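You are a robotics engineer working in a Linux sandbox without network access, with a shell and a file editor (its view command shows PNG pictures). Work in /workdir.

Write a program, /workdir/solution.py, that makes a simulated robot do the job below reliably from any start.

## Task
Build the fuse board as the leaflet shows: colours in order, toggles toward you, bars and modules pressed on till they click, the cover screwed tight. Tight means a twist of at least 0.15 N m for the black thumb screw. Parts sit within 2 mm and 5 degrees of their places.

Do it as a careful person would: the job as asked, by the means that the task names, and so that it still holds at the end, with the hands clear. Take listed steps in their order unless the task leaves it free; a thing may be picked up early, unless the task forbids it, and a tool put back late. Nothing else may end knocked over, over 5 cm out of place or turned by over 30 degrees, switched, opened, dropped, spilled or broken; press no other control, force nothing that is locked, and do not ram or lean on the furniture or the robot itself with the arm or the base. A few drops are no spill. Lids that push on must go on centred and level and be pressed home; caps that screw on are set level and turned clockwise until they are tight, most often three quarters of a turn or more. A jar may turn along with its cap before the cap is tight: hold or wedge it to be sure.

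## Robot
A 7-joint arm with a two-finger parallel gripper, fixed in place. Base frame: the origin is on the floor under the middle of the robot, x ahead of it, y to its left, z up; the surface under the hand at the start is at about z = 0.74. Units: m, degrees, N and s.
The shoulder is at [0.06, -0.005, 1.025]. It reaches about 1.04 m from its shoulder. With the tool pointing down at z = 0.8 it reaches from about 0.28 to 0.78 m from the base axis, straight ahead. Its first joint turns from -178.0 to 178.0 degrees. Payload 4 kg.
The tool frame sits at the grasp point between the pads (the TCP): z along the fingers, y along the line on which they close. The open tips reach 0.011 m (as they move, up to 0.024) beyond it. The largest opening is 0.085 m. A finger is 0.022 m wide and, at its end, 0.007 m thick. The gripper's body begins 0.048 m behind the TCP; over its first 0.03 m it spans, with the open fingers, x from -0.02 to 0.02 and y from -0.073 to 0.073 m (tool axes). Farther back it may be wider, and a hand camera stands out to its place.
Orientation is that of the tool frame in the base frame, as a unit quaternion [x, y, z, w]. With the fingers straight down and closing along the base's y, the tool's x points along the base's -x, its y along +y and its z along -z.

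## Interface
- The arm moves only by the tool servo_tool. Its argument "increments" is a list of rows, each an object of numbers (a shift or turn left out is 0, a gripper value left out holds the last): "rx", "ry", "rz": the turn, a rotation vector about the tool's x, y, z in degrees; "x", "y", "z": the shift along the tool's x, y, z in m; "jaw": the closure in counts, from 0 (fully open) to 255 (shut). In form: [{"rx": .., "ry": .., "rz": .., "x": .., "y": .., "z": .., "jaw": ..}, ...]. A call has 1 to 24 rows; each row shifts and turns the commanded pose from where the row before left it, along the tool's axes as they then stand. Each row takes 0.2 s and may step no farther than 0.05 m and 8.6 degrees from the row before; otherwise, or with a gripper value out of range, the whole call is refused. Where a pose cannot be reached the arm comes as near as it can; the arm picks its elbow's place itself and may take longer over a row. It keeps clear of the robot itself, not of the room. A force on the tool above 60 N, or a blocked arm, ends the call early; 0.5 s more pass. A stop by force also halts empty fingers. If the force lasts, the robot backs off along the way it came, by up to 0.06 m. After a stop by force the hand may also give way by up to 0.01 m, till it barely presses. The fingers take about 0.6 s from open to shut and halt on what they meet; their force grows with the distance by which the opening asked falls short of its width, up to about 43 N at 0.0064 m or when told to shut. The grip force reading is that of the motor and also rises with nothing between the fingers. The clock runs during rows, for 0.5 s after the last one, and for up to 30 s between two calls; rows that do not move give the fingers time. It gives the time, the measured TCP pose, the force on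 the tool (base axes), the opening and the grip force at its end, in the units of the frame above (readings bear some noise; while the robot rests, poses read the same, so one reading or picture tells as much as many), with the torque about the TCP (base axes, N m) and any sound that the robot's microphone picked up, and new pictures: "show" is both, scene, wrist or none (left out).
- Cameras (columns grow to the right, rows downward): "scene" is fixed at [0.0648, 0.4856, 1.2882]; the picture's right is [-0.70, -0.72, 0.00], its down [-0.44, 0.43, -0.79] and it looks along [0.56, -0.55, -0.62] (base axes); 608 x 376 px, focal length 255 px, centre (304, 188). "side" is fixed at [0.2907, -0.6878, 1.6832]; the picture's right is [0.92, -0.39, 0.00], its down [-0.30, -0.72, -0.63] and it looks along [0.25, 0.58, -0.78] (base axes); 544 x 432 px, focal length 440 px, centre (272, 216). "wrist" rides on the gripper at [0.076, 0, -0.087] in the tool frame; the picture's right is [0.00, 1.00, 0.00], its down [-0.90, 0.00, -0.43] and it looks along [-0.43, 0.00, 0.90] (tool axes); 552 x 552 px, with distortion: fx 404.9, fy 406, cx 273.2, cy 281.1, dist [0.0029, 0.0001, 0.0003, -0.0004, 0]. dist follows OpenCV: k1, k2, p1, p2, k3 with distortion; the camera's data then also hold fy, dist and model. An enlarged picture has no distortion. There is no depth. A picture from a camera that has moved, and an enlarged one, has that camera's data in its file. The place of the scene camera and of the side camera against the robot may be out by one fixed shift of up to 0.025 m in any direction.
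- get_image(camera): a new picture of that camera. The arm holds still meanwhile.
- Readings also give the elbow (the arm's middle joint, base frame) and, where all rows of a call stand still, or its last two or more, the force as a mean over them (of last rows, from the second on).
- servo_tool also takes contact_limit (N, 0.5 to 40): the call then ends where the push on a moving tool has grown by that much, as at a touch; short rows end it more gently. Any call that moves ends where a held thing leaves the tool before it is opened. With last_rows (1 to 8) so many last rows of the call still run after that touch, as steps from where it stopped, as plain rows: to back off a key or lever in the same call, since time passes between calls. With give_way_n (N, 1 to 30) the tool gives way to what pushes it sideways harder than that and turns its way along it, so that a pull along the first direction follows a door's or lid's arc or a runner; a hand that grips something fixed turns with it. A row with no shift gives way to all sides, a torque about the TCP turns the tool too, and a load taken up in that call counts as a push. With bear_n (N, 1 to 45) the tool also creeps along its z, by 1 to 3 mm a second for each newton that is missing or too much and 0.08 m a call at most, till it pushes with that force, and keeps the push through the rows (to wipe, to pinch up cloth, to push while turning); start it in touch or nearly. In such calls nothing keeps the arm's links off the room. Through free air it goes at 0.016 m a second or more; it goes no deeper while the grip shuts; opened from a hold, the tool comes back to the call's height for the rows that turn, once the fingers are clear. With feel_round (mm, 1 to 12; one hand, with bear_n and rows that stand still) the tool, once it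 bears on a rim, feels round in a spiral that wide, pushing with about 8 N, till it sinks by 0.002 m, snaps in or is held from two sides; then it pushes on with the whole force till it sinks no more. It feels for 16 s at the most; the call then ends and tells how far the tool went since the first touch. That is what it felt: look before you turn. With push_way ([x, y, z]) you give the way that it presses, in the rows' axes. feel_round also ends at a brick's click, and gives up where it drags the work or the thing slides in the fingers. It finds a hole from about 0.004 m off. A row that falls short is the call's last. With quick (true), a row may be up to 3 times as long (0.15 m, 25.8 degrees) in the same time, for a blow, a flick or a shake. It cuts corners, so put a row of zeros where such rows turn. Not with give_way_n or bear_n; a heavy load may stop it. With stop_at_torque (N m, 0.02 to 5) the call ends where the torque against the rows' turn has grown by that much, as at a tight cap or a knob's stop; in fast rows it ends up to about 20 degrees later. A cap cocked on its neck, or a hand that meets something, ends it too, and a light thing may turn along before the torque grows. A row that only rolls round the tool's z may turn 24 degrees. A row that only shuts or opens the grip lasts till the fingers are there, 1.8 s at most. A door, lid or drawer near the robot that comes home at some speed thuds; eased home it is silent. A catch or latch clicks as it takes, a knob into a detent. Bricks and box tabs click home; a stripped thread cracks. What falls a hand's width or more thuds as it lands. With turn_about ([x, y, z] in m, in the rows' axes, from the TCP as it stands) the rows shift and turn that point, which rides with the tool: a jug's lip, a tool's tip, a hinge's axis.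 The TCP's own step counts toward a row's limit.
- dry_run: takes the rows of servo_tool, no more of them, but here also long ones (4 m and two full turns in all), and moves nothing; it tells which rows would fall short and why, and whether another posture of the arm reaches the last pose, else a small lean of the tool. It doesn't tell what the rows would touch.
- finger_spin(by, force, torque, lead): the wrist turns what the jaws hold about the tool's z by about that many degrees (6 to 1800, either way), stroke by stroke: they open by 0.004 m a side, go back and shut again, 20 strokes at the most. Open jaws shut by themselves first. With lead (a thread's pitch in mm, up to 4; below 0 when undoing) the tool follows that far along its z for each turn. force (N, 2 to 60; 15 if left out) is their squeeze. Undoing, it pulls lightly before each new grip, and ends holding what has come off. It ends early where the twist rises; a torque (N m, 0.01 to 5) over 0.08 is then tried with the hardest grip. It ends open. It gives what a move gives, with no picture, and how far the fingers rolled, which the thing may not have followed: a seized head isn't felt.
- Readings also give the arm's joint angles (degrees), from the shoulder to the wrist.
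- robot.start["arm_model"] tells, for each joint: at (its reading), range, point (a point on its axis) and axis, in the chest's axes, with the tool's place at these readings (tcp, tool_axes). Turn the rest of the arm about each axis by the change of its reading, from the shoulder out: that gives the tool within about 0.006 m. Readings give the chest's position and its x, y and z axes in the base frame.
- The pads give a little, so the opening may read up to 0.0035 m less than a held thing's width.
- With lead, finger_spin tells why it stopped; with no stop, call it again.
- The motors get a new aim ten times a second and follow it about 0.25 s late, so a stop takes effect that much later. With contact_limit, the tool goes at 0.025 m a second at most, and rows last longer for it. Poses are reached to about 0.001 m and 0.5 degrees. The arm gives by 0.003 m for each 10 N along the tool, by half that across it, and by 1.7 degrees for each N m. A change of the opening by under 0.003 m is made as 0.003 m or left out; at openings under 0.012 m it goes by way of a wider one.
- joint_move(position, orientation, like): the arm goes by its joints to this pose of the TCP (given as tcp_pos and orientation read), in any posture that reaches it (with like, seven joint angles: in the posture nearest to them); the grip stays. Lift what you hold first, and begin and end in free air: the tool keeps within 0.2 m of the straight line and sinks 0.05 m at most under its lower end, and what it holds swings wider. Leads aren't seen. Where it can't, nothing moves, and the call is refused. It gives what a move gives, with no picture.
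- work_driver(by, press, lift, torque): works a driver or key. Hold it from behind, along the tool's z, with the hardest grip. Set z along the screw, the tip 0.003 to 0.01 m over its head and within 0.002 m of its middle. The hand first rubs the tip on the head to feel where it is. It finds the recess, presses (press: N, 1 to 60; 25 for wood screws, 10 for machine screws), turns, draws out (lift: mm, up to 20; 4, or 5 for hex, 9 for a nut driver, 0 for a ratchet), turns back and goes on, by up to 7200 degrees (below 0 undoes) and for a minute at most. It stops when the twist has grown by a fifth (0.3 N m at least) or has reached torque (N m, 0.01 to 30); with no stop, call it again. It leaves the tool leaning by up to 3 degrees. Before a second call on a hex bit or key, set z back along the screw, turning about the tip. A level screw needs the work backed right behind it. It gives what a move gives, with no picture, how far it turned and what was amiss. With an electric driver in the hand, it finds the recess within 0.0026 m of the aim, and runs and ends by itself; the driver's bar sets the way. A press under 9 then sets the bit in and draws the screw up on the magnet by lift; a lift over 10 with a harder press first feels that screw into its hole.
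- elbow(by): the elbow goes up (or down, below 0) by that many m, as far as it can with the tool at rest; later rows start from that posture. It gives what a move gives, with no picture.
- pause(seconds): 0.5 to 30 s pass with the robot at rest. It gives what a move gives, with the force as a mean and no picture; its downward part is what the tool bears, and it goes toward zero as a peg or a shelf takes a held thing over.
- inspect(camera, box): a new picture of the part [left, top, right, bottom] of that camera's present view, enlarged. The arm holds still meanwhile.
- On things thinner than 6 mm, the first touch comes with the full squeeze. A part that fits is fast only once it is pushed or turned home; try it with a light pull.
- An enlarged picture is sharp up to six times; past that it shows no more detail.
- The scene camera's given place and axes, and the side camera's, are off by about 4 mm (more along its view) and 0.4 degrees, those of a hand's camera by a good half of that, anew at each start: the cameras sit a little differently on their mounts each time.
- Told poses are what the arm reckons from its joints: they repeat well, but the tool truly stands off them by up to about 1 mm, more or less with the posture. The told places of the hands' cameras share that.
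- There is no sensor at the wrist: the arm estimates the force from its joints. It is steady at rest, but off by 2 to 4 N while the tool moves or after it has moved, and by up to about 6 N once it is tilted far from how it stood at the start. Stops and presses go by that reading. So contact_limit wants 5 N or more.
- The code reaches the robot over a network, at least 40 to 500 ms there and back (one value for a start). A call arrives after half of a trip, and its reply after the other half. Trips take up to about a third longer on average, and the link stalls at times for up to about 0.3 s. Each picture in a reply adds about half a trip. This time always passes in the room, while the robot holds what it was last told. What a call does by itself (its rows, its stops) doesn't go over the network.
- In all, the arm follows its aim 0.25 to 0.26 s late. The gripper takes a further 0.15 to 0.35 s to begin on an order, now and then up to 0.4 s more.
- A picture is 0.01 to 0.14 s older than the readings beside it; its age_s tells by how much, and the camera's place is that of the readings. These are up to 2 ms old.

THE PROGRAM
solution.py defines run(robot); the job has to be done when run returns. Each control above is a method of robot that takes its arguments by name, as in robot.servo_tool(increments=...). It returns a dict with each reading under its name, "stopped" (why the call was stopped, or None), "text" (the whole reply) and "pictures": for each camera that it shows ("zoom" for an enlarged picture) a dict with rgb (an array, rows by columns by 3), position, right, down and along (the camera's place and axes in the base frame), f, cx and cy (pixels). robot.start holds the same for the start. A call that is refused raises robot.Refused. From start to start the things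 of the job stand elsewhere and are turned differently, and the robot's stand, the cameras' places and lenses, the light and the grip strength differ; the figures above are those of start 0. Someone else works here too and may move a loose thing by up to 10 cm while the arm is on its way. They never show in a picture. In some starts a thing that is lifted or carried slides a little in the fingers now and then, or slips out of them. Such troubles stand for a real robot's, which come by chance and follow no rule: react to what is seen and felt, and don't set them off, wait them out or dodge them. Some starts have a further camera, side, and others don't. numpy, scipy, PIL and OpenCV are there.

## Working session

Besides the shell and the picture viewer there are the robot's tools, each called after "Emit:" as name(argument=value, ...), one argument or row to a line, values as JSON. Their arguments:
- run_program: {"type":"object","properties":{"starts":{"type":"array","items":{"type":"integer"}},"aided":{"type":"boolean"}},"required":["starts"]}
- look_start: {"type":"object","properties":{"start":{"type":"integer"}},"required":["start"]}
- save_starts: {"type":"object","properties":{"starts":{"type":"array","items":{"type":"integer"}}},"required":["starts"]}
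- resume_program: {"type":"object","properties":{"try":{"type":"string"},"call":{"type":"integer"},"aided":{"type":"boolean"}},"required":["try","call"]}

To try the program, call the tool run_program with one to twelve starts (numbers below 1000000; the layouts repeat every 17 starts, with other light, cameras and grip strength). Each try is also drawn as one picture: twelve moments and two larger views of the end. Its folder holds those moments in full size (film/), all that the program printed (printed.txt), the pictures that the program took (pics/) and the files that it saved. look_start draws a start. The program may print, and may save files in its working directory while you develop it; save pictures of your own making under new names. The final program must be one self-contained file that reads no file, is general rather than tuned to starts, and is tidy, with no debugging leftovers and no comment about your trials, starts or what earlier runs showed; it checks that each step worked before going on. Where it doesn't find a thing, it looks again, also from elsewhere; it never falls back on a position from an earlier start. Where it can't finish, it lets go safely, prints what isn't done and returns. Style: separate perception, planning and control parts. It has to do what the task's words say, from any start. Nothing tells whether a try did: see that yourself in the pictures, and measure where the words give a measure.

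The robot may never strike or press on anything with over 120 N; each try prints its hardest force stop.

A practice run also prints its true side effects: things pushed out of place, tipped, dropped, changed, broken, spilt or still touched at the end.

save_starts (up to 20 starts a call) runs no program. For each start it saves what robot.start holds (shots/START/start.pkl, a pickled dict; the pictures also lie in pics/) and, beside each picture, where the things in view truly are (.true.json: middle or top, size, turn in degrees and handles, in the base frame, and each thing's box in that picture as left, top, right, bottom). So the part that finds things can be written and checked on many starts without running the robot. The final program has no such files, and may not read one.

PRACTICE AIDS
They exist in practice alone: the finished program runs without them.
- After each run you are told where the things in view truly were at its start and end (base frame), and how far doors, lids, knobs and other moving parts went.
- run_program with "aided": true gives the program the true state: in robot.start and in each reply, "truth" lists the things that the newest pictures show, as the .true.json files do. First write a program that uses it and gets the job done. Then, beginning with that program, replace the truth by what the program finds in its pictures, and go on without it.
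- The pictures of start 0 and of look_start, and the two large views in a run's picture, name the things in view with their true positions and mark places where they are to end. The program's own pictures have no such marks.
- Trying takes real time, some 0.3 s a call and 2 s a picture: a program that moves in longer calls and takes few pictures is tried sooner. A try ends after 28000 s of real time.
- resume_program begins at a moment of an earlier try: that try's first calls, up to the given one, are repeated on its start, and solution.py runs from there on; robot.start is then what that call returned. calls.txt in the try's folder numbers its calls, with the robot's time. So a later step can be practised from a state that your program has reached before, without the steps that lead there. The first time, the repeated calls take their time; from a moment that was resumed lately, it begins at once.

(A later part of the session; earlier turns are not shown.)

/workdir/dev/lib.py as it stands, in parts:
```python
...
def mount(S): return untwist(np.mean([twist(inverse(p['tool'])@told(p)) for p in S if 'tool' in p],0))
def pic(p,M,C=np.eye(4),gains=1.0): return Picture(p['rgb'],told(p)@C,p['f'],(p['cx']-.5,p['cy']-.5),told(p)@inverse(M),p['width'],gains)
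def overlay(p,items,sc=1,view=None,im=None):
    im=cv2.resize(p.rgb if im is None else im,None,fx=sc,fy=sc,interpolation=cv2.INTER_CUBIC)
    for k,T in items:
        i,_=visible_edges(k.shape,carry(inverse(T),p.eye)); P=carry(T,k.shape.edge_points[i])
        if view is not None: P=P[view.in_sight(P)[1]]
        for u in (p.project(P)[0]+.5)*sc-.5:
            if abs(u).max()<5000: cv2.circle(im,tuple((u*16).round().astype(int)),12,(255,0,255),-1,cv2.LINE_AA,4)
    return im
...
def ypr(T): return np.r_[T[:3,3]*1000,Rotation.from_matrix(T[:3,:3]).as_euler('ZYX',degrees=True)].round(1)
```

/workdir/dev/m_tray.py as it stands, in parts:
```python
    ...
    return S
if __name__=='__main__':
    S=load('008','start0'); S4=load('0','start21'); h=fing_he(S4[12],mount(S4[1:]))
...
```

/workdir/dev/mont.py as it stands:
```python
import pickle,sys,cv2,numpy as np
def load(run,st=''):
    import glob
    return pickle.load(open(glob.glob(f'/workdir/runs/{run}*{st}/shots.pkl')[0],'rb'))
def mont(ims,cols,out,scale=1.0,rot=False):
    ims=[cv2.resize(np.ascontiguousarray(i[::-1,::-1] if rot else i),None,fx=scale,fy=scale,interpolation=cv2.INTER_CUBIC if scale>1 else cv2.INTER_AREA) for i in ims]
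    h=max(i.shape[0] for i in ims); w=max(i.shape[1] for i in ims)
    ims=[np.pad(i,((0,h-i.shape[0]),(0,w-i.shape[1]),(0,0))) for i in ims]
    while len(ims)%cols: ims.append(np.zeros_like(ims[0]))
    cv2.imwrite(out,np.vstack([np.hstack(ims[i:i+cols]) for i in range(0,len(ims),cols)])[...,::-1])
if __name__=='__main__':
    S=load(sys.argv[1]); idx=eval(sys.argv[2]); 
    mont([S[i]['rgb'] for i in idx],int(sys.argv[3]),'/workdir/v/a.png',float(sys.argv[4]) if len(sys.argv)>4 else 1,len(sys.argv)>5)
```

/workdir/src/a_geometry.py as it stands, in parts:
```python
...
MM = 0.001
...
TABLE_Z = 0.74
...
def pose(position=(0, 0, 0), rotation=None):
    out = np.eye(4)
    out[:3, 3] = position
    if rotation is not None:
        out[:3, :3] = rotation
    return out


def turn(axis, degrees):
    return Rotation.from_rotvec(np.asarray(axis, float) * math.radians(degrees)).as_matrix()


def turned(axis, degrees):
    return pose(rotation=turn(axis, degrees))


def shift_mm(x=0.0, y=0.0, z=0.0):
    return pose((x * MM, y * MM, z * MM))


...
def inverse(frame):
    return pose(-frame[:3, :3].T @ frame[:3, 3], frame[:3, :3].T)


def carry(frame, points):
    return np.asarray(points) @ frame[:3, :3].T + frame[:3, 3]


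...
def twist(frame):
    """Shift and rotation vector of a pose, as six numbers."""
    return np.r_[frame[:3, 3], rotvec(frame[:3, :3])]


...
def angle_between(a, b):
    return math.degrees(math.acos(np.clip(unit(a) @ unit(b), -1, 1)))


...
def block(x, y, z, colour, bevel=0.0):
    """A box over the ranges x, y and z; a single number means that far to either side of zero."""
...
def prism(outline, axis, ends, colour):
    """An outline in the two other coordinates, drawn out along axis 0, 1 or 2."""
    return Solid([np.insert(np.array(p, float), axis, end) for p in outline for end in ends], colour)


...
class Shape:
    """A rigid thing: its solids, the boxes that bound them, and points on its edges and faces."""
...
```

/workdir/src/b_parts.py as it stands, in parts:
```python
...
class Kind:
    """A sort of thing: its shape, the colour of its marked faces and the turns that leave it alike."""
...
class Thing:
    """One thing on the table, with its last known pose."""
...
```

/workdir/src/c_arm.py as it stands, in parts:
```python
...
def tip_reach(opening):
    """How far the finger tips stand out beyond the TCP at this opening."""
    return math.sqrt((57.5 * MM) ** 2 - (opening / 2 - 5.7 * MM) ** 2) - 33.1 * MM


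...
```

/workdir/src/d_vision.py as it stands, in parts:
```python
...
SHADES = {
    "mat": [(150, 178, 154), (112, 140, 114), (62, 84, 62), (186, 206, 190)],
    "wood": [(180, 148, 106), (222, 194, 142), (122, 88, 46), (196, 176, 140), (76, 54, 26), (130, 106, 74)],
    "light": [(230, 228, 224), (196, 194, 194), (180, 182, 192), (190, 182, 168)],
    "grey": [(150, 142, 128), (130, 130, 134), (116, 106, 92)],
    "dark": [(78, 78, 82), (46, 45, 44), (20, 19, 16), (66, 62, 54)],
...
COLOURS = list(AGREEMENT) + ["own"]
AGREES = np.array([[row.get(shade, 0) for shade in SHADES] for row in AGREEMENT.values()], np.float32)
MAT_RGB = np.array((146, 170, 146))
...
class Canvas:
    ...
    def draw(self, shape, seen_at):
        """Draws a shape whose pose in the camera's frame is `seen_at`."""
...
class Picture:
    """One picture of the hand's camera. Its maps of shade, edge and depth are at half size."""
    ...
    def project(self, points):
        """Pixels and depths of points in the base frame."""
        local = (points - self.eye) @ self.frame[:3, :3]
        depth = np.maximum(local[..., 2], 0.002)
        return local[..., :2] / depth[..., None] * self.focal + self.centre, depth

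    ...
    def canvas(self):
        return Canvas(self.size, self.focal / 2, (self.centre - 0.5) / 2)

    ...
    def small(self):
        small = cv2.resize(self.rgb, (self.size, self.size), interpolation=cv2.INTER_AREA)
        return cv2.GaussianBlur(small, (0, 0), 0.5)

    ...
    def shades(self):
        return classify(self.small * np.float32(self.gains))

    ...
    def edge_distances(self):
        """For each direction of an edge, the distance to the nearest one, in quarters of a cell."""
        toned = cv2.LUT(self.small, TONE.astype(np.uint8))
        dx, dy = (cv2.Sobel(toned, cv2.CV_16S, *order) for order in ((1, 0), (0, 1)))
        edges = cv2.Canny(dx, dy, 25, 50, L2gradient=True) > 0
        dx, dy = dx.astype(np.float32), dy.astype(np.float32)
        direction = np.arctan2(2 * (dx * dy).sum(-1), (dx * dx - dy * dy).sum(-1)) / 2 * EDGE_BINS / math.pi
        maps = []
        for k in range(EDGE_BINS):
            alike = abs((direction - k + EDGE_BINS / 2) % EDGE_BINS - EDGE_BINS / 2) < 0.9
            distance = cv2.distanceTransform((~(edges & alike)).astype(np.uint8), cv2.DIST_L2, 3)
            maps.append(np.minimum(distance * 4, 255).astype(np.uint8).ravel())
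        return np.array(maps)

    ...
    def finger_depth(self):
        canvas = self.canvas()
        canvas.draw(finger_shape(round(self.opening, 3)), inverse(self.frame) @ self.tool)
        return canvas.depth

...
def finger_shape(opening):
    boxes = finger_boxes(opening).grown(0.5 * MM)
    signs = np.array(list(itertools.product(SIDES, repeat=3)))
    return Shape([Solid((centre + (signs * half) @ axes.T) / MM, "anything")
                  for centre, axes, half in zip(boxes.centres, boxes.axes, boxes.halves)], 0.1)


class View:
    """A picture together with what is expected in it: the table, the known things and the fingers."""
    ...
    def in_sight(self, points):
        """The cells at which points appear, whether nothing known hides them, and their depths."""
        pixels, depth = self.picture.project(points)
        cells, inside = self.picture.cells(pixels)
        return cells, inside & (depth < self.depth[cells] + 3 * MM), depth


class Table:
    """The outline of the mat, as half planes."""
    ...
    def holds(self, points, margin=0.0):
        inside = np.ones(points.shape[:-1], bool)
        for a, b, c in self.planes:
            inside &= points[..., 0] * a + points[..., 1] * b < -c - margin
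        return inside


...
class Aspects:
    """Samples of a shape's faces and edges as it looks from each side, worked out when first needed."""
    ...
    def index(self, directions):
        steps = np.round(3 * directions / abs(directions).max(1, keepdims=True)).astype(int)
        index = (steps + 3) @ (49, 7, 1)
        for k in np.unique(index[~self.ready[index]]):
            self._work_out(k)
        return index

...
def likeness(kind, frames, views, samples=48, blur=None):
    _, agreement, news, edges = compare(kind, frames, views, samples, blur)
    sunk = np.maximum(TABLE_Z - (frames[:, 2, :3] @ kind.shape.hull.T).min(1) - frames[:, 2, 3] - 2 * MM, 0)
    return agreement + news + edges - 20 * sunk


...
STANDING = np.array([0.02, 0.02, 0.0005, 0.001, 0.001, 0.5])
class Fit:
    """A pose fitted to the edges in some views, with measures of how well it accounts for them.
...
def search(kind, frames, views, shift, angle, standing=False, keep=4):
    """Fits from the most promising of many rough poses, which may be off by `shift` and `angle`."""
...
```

View /workdir/v/a.png

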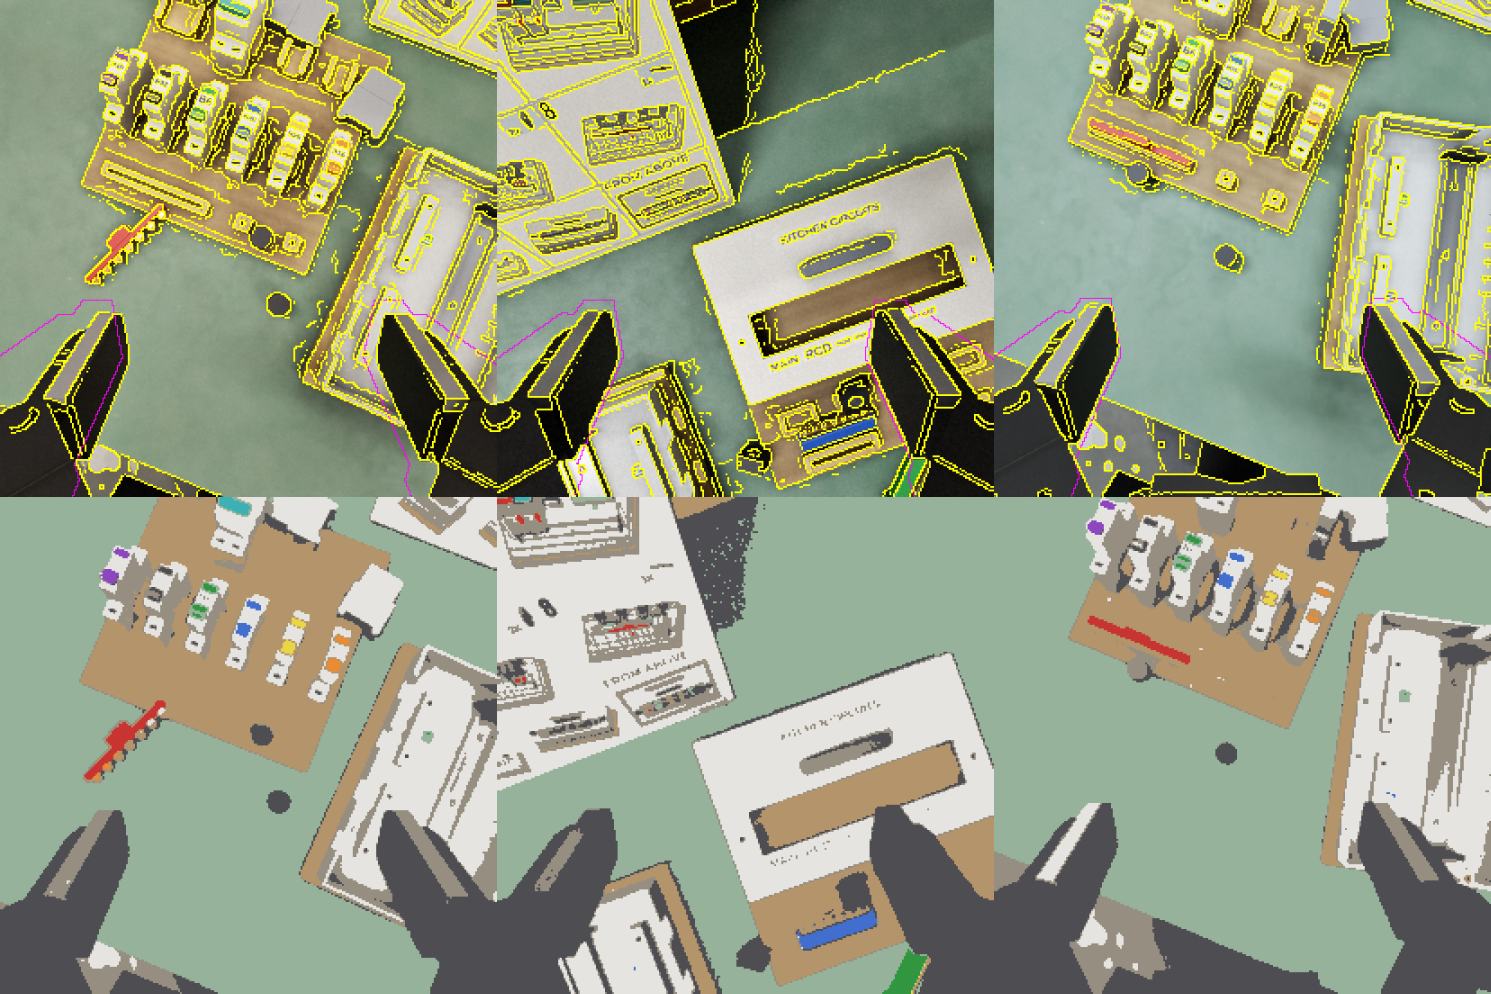

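```bash
cd /workdir && sed -i 's/cv2.Canny(dx, dy, 25, 50/cv2.Canny(dx, dy, 40, 80/' src/d_vision.py && python - <<'EOF'
s=open('/workdir/src/d_vision.py').read()
s=s.replace("""        canvas.draw(finger_shape(round(self.opening, 3)), inverse(self.frame) @ self.tool)
""","""        if self.opening is not None:
            canvas.draw(finger_shape(round(self.opening, 3)), inverse(self.frame) @ self.tool)
""")
open('/workdir/src/d_vision.py','w').write(s)
EOF
cat > src/e_scene.py <<'EOF'


# ======================================================================================
# Perception: the scene, and how things are found in it
# ======================================================================================

SEARCH_AREA = ((0.15, 0.98), (-0.75, 0.65))
WHOLE_AREA = Table([(x, y) for x in SEARCH_AREA[0] for y in SEARCH_AREA[1]])


def area_grid(step, area=SEARCH_AREA, heights=(TABLE_Z,)):
    return np.stack(np.meshgrid(np.arange(*area[0], step), np.arange(*area[1], step), heights, indexing="ij"), -1)


def mat_map(pictures):
    """Points on the table top, and at which of them the pictures show bare mat."""
    grid = area_grid(0.01)[:, :, 0]
    votes = np.zeros(grid.shape[:2])
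    for picture in pictures:
        cells, inside = picture.cells(picture.project(grid)[0])
        inside &= picture.finger_depth.flat[cells] == np.inf
        votes += inside * np.where(picture.shades.flat[cells] == list(SHADES).index("mat"), 1, -1)
    return grid, ndimage.binary_opening(votes > 0, iterations=2)


def colour_gains(pictures):
    """The gains that undo the camera's exposure and colour cast, going by the mat."""
    mat = np.concatenate([p.small[p.shades == list(SHADES).index("mat")] for p in pictures])
    return MAT_RGB / np.median(mat, 0) if len(mat) > 1000 else np.ones(3)


def pad_kind(opening):
    """The two finger pads as the camera sees them, in the tool frame."""
    tip, face = tip_reach(opening) / MM + 0.4, opening / 2 / MM
    outline = [(s * x - 0.3, tip - z) for s in SIDES for x, z in ((11, 37.5), (11, 3.35), (7.65, 0))]
    solids = [prism(outline, 1, (s * (face + 0.1), s * (face + 6.75)), "steel") for s in SIDES]
    for s in SIDES:
        solids.append(block((10.65, 10.75), (s * (face + 1.65), s * (face + 6.75)), (tip - 37.5, tip - 3.35), "steel"))
        solids[-1].paint = True
    return Kind("pads", Shape(solids, MM))


def camera_correction(picture):
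    """Where the camera truly sits against where it is told to, from a picture of the fingers; or None."""
    kind = pad_kind(picture.opening)
    bare = Picture(picture.rgb, picture.frame, picture.focal, picture.centre, picture.tool, None)
    views = [View(bare, [], WHOLE_AREA)]
    slack = np.repeat((3 * MM, 0.004), 3)
    fits = [Fit(kind, picture.frame @ shift_mm(*offset) @ inverse(picture.frame) @ picture.tool, views, slack,
                picture.frame, (4, 3, 2, 1.2, 0.7, 0.4, 0.4))
            for offset in [(0, 0, 0), *(3 * np.r_[np.eye(3), -np.eye(3)])]]
    best = max(fits, key=lambda fit: fit.support)
    if best.support < 0.45:
        return None
    return inverse(picture.frame) @ picture.tool @ inverse(best.frame) @ picture.frame


def orientations():
    """Turns to try: lying on each face at every heading, and a spread of all others."""
    faces = [np.eye(3), turn(X, 90), turn(X, -90), turn(Y, 90), turn(Y, -90), turn(X, 180)]
    flat = [turn(Z, yaw) @ face for face in faces for yaw in range(0, 360, 12)]
    k = np.arange(700) + 0.5
    inner, outer, a, b = np.sqrt(k / 700), np.sqrt(1 - k / 700), 2 * math.pi * k / math.sqrt(2), 2 * math.pi * k / 1.5337512
    spread = Rotation.from_quat(np.c_[inner * np.sin(a), inner * np.cos(a), outer * np.sin(b), outer * np.cos(b)])
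    return np.concatenate([flat, spread.as_matrix()])


ORIENTATIONS = orientations()


def marks(kind):
    """What gives a part away: a colour, the size of its patch, and where that lies on the part."""
    if kind in MODULES:
        return [("white", 0.02, kind.shape.middle), (kind.colour, 0.006, (0, -0.01, 0.073))]
    if kind in BARS:
        return [(kind.colour, 0.012, (0, 0, 0.008))]
    return {BLANK: [("grey", 0.016, kind.shape.middle)], COMB: [("red", 0.012, (0, 0, 0.008))],
            ENTRY: [("black", 0.008, kind.shape.middle)], SCREW: [("black", 0.008, (0, 0, 0.006))]}[kind]


def blobs(views, table, colour, radius, area, count):
    """The places where the views agree on most of a colour that nothing known accounts for."""
    grid = area_grid(0.005, area, TABLE_Z + np.array((8, 16, 24, 34, 46, 60, 76, 90)) * MM).astype(np.float32)
    total, sight = np.zeros((2, *grid.shape[:-1]), np.float32)
    for view in views:
        size = view.picture.size
        news = np.maximum(AGREES[COLOURS.index(colour), view.shades] - view.explained, 0).reshape(size, size)
        reach = 0.35 * radius * view.picture.focal / (view.picture.eye[2] - TABLE_Z)
        news = np.sqrt(cv2.GaussianBlur(news, (0, 0), reach)).ravel()
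        cells, seen, _ = view.in_sight(grid)
        total += np.log(news[cells] + 0.1) * seen
        sight += seen
    merit = np.exp((total - 1.2) / (sight + 0.6)) * table.holds(grid[..., :2])
    places = []
    while len(places) < count and merit.max() > 0.3:
        places.append(grid.reshape(-1, 3)[merit.argmax()].astype(float))
        merit[((grid - places[-1]) ** 2).sum(-1) < (2.2 * radius + 0.005) ** 2] = 0
    return places


def poses_about(kind, place, anchor):
    frames = np.tile(np.eye(4), (len(ORIENTATIONS), 1, 1))
    frames[:, :3, :3], frames[:, :3, 3] = ORIENTATIONS, place - ORIENTATIONS @ anchor
    return frames


def standing_poses(kind, area, step, yaws, height=TABLE_Z):
    places = area_grid(step, area, (height,)).reshape(-1, 3)
    frames = np.tile(np.eye(4), (len(yaws), len(places), 1, 1))
    for frame, yaw in zip(frames, yaws):
        frame[:, :3, :3], frame[:, :3, 3] = turn(Z, yaw), places - turn(Z, yaw) @ (kind.shape.middle * (1, 1, 0))
    return frames.reshape(-1, 4, 4)


def around(point, reach):
    return [(value - reach, value + reach) for value in point[:2]]


def best_of(fits):
    return max(fits, key=lambda fit: fit.score, default=None)


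def plausible(fit):
    return fit is not None and fit.sight > 0.25 and fit.agreement > 0.6 and fit.support > 0.3


class Scene:
    """The table and the things on it, as far as they are known."""

    def __init__(self):
        self.table = WHOLE_AREA
        self.case, self.cover, self.comb = Thing(CASE), Thing(COVER), Thing(COMB)
        self.fixtures = [Thing(LEAFLET), Thing(MODULE_TRAY), Thing(COVER_TRAY)]
        self.parts = [self.comb] + [Thing(kind) for kind in MODULES + BARS + [BLANK] * 2 + [SCREW] * 2 + [ENTRY] * 4]
        self.things = self.fixtures + [self.case, self.cover] + self.parts

    def others(self, *left_out):
        return [t for t in self.things if t.frame is not None and t not in left_out]

    def views(self, pictures, *left_out):
        return [View(picture, self.others(*left_out), self.table) for picture in pictures]

    def take_stock(self, pictures, area=SEARCH_AREA):
        """Looks for every thing that has no known place, the large ones first."""
        for thing in self.fixtures + [self.case, self.cover]:
            if thing.frame is None:
                self._accept(thing, self.find_large(thing, pictures, area))
        for thing in self.parts:
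            if thing.frame is None and thing.kind in MODULES:
                self._accept(thing, self.find_in_nest(thing, pictures))
        for thing in self.parts:
            if thing.frame is None and thing.kind not in (SCREW, ENTRY):
                self._accept(thing, self.find_part(thing, pictures, area))
        self._find_black_parts(pictures, area)

    @staticmethod
    def _accept(thing, fit):
        thing.fit = fit
        if plausible(fit):
            thing.frame = fit.frame

    def find_large(self, thing, pictures, area):
        kind, views = thing.kind, self.views(pictures, thing)
        yaws = range(-120, -59, 10) if kind is LEAFLET else range(0, 360, 15)
        frames = standing_poses(kind, area, 0.04, yaws, TABLE_Z + 9 * MM * (kind is COVER))
        if kind is not LEAFLET:
            frames = frames[self.table.holds(frames[:, :2, 3], 0.05)]
        fits = search(kind, frames, views, 0.02, 8, standing=True, keep=3)
        half_turn = pose(kind.shape.middle) @ turned(Z, 180) @ pose(-kind.shape.middle)
        if kind is not LEAFLET:
            fits.append(Fit(kind, best_of(fits).frame @ half_turn, views, STANDING))
        return best_of([Fit(kind, best_of(fits).frame, views, STANDING)])

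    def find_in_nest(self, thing, pictures):
        tray, kind = self.fixtures[1].frame, thing.kind
        if tray is None:
            return None
        views = self.views(pictures, thing)
        frames = np.array([tray @ shift_mm(x, y, 9) @ turned(Z, yaw) for x, y, _ in MODULE_NESTS for yaw in (0, 180)])
        fit = Fit(kind, frames[likeness(kind, frames, views, Aspects.COUNT, 2 * MM).argmax()], views, NESTED)
        return fit if fit.agreement > 0.8 and fit.news > 0.3 else None

    def find_part(self, thing, pictures, area, count=2):
        kind, views = thing.kind, self.views(pictures, thing)
        fits = []
        for colour, radius, anchor in marks(kind):
            for place in blobs(views, self.table, colour, radius, area, count):
                fits += search(kind, poses_about(kind, place, anchor), views, radius * 0.6, 14, keep=3)
        return best_of(fits)

    def _find_black_parts(self, pictures, area):
        """Screws and entries look much alike: each dark spot goes to the kind that fits it better."""
        missing = [t for t in self.parts if t.frame is None and t.kind in (SCREW, ENTRY)]
        if not missing:
            return
        views, fits = self.views(pictures), []
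        for place in blobs(views, self.table, "black", 0.008, area, len(missing) + 2):
            for kind in (SCREW, ENTRY):
                fits += search(kind, poses_about(kind, place, marks(kind)[0][2]), views, 0.005, 14, keep=2)
        while fits:
            fit = best_of(fits)
            fits = [f for f in fits if np.linalg.norm(f.axes[:3, 3] - fit.axes[:3, 3]) > 0.016]
            thing = next((t for t in missing if t.kind is fit.kind and t.frame is None), None)
            if thing is not None:
                self._accept(thing, fit)


NESTED = np.array([0.002, 0.002, 0.001, 0.02, 0.02, 0.03])
EOF
cat > dev/t_survey.py <<'EOF'
exec(open('/workdir/dev/lib.py').read())
import json
def truth(st):
    t=json.load(open(glob.glob(f'/workdir/shots/{st%17}/pics/*scene.true.json')[0])); return t if isinstance(t,list) else t['things']
def survey(st):
    S=load('0',f'start{st}'); M=mount(S); t=time.time(); C=camera_correction(pic(S[12],M)); t1=time.time()
    if C is None: print('NO CORRECTION'); C=np.eye(4)
    P=[pic(p,M,C) for p in S[1:11]]; g=colour_gains(P); P=[pic(p,M,C,g) for p in S[1:11]]
    sc=Scene(); grid,bare=mat_map(P); sc.table=Table(grid[bare][:,:2]); sc.take_stock(P)
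    print(st,'C',twist(C)[:3]*1000,np.degrees(twist(C)[3:]),'t',round(t1-t,1),round(time.time()-t1,1))
    return sc,P
def report(st,sc,verbose):
    tr=truth(st)
    for th in sc.things:
        f=getattr(th,'fit',None); e=''; bad=th.frame is None
        c=[k for k in tr if all(w in k['name'] for w in th.kind.name.split()) and th.kind not in (COVER_TRAY,)]
        if c and f:
            mid=carry(f.frame,th.shape.middle); k=min(c,key=lambda k:np.linalg.norm(mid-k['centre'])); d=np.linalg.norm(mid-k['centre'])*1000; tl=angle_between(f.frame[:3,2],Z)-k.get('tilt',0)
            e=f'err {d:.1f} tilt {tl:.0f}'; bad|=d>4 or abs(tl)>8
        if verbose or bad: print('  ','BAD' if bad else '   ',th.kind.name.ljust(20),'none' if f is None else f'{ypr(f.frame)} sight {f.sight:.1f} agr {f.agreement:.2f} new {f.news:.2f} sup {f.support:.2f} {e}')
if __name__=='__main__':
    for st in eval(sys.argv[1]):
        sc,P=survey(st); report(st,sc,len(sys.argv)>2)
        pickle.dump([t.frame for t in sc.things],open(f'/tmp/frames{st}.pkl','wb'))
        V=sc.views(P)
        cv2.imwrite(f'/workdir/v/s{st}.png',np.hstack([overlay(P[i],[(t.kind,t.frame) for t in sc.others()],1,V[i]) for i in ((3,6,1,8) if P[0].eye[1]<0 else (1,8,3,6))])[...,::-1])
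EOF
python dev/t_survey.py "[21]" v
```

```text
21 C [-2.97 -1.09 -1.59] [ 0.14 -0.16  0.01] t 0.2 22.9
       leaflet              [805.6 -68.4 740.1 -90.    0.1  -0. ] sight 1.0 agr 0.71 new 0.56 sup 0.75 
       module tray          [604.2 242.5 739.6 -89.9   0.    0.1] sight 4.6 agr 0.68 new 0.67 sup 0.51 
   BAD cover tray           [ 559.7 -388.5  739.4  -89.7   -0.1    0. ] sight 4.1 agr 0.51 new 0.49 sup 0.61 
       case                 [521.1 -40.1 739.2  -2.7  -0.1   0. ] sight 4.0 agr 0.86 new 0.83 sup 0.72 err 1.4 tilt 0
       cover                [ 689.5 -387.9  749.4  -89.7   -0.1    0. ] sight 3.6 agr 0.89 new 0.88 sup 0.78 err 1.6 tilt 0
       comb                 [444.9 304.8 750.3 156.4   5.1  90.7] sight 3.1 agr 0.84 new 0.82 sup 0.78 
       red isolator         [ 778.5  312.2  765.7    0.3  -82.1 -114.6] sight 2.1 agr 0.84 new 0.79 sup 0.83 err 1.0 tilt -1
       teal leakage module  [718.  274.3 749.9 -90.    0.    0.1] sight 3.0 agr 0.76 new 0.62 sup 0.74 err 0.3 tilt 0
   BAD black breaker        [747.5 244.9 803.5 -10.4 -19.2 141.6] sight 3.1 agr 0.83 new 0.72 sup 0.25 err 176.6 tilt 138
       yellow breaker       [604.3 172.  748.9 -90.1  -0.1   0.2] sight 3.9 agr 0.80 new 0.55 sup 0.72 err 1.1 tilt 0
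       blue breaker         [604.1 219.  749.  -90.1  -0.1   0. ] sight 4.7 agr 0.81 new 0.69 sup 0.74 err 1.0 tilt 0
   BAD orange breaker       [745.2 244.4 809.2  -1.8 -13.7 142.7] sight 2.9 agr 0.84 new 0.72 sup 0.22 err 176.2 tilt 141
       purple breaker       [604.2 360.3 749.  -89.9   0.    0.2] sight 4.0 agr 0.83 new 0.72 sup 0.76 err 1.0 tilt 0
   BAD green breaker        [745.1 241.6 792.   21.4 -32.5 126.1] sight 3.3 agr 0.83 new 0.78 sup 0.20 err 172.1 tilt 120
   BAD blue bar             [ 511.8 -348.   757.9  -89.5   -2.     1.1] sight 3.5 agr 0.51 new 0.50 sup 0.51 
       green bar            [ 416.4 -425.8  753.9  -39.2   -0.4  176.8] sight 3.0 agr 0.84 new 0.82 sup 0.52 
       blank                [668.4 111.  757.3  18.7  89.4  28.5] sight 4.0 agr 0.83 new 0.79 sup 0.81 err 1.0 tilt -1
       blank                [ 764.6  182.6  757.4 -148.8  -89.    53.7] sight 3.5 agr 0.82 new 0.74 sup 0.76 err 0.8 tilt -1
       thumb screw          [448.2 119.3 757.6  59.1  -1.3   1.6] sight 4.1 agr 0.80 new 0.47 sup 0.75 
       thumb screw          [509.7 163.7 766.7 -35.2  -5.4  -0.2] sight 4.0 agr 0.77 new 0.40 sup 0.71 
       cable entry          [ 571.9 -525.8  749.9   27.     1.9   -0.8] sight 2.8 agr 0.83 new 0.52 sup 0.69 err 1.5 tilt 2
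       cable entry          [ 585.2 -210.6  739.3 -127.2   -0.1    0.6] sight 4.0 agr 0.84 new 0.47 sup 0.65 err 1.5 tilt 1
   BAD cable entry          [ 522.1 -254.6  748.8   72.2    0.8  -10.8] sight 4.0 agr 0.83 new 0.54 sup 0.61 err 3.1 tilt 11
       cable entry          [ 559.1 -293.8  749.8   90.3    2.1   -0.1] sight 3.1 agr 0.68 new 0.45 sup 0.59 err 1.8 tilt 2
```

```bash
cd /workdir && ls -la . src dev runs && wc -l src/*.py
```

```text
.:
total 68
drwxr-xr-x 10 agent agent  4096 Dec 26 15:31 .
drwxr-xr-x 22 root  root   4096 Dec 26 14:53 ..
drwx------  3 agent agent  4096 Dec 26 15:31 .config
drwxr-xr-x  2 agent agent  4096 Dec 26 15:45 dev
drwxr-xr-x  2 agent agent  4096 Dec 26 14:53 pics
drwxr-xr-x 29 agent agent  4096 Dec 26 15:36 runs
drwxr-xr-x 19 agent agent  4096 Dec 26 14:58 shots
-rw-r--r--  1 agent agent 22843 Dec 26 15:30 solution.py
drwxr-xr-x  2 agent agent  4096 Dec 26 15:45 src
drwxr-xr-x  3 agent agent  4096 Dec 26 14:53 start0
drwxr-xr-x  2 agent agent  4096 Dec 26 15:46 v

dev:
total 100
drwxr-xr-x  2 agent agent 4096 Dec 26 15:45 .
drwxr-xr-x 10 agent agent 4096 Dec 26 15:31 ..
-rw-r--r--  1 agent agent 3074 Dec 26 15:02 base.py
-rw-r--r--  1 agent agent 3365 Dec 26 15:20 base2.py
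-rw-r--r--  1 agent agent 1639 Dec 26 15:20 e1.py
-rw-r--r--  1 agent agent 2252 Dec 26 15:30 e2.py
-rw-r--r--  1 agent agent  176 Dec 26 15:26 he0.npy
-rw-r--r--  1 agent agent 1420 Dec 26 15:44 lib.py
-rw-r--r--  1 agent agent 2170 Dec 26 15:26 m_case.py
-rw-r--r--  1 agent agent  774 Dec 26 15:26 m_fing.py
-rw-r--r--  1 agent agent 1054 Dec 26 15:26 m_fing2.py
-rw-r--r--  1 agent agent  582 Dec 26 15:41 m_leaf.py
-rw-r--r--  1 agent agent 1466 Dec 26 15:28 m_mod.py
-rw-r--r--  1 agent agent 1735 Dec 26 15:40 m_rect.py
-rw-r--r--  1 agent agent 2917 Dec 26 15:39 m_rest.py
-rw-r--r--  1 agent agent 5276 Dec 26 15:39 m_rest2.py
-rw-r--r--  1 agent agent 2091 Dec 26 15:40 m_rest3.py
-rw-r--r--  1 agent agent 2891 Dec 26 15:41 m_tray.py
-rw-r--r--  1 agent agent 5061 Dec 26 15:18 mfit.py
-rw-r--r--  1 agent agent  880 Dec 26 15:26 mont.py
-rw-r--r--  1 agent agent 1233 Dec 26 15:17 t2.py
-rw-r--r--  1 agent agent 1811 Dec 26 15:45 t_survey.py
-rw-r--r--  1 agent agent 3531 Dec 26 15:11 tri.py

runs:
total 116
drwxr-xr-x 29 agent agent 4096 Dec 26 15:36 .
drwxr-xr-x 10 agent agent 4096 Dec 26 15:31 ..
drwxr-xr-x  4 agent agent 4096 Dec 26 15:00 002_start0
drwxr-xr-x  3 agent agent 4096 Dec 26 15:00 003_start4
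drwxr-xr-x  4 agent agent 4096 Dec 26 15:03 004_start0
drwxr-xr-x  4 agent agent 4096 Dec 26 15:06 005_start0
drwxr-xr-x  4 agent agent 4096 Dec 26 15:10 006_start0
drwxr-xr-x  4 agent agent 4096 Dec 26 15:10 006_start1
drwxr-xr-x  4 agent agent 4096 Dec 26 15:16 007_start3
drwxr-xr-x  4 agent agent 4096 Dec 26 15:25 008_start0
drwxr-xr-x  4 agent agent 4096 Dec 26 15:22 008_start15
drwxr-xr-x  4 agent agent 4096 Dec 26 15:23 008_start4
drwxr-xr-x  4 agent agent 4096 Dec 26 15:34 009_start17
drwxr-xr-x  4 agent agent 4096 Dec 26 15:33 009_start18
drwxr-xr-x  4 agent agent 4096 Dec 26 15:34 009_start19
drwxr-xr-x  4 agent agent 4096 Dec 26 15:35 009_start20
drwxr-xr-x  4 agent agent 4096 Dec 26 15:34 009_start21
drwxr-xr-x  4 agent agent 4096 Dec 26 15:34 009_start22
drwxr-xr-x  4 agent agent 4096 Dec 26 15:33 009_start23
drwxr-xr-x  4 agent agent 4096 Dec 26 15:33 009_start24
drwxr-xr-x  4 agent agent 4096 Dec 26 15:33 009_start25
drwxr-xr-x  4 agent agent 4096 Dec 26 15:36 010_start26
drwxr-xr-x  4 agent agent 4096 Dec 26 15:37 010_start27
drwxr-xr-x  4 agent agent 4096 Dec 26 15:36 010_start28
drwxr-xr-x  4 agent agent 4096 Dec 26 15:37 010_start29
drwxr-xr-x  4 agent agent 4096 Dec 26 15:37 010_start30
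drwxr-xr-x  4 agent agent 4096 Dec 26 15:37 010_start31
drwxr-xr-x  4 agent agent 4096 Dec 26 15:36 010_start32
drwxr-xr-x  4 agent agent 4096 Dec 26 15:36 010_start33

src:
total 76
drwxr-xr-x  2 agent agent  4096 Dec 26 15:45 .
drwxr-xr-x 10 agent agent  4096 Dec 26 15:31 ..
-rw-r--r--  1 agent agent 12162 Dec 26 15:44 a_geometry.py
-rw-r--r--  1 agent agent  8282 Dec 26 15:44 b_parts.py
-rw-r--r--  1 agent agent  5357 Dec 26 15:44 c_arm.py
-rw-r--r--  1 agent agent 23074 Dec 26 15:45 d_vision.py
-rw-r--r--  1 agent agent  9971 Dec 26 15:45 e_scene.py
  286 src/a_geometry.py
  178 src/b_parts.py
  110 src/c_arm.py
  433 src/d_vision.py
  208 src/e_scene.py
 1215 total
```

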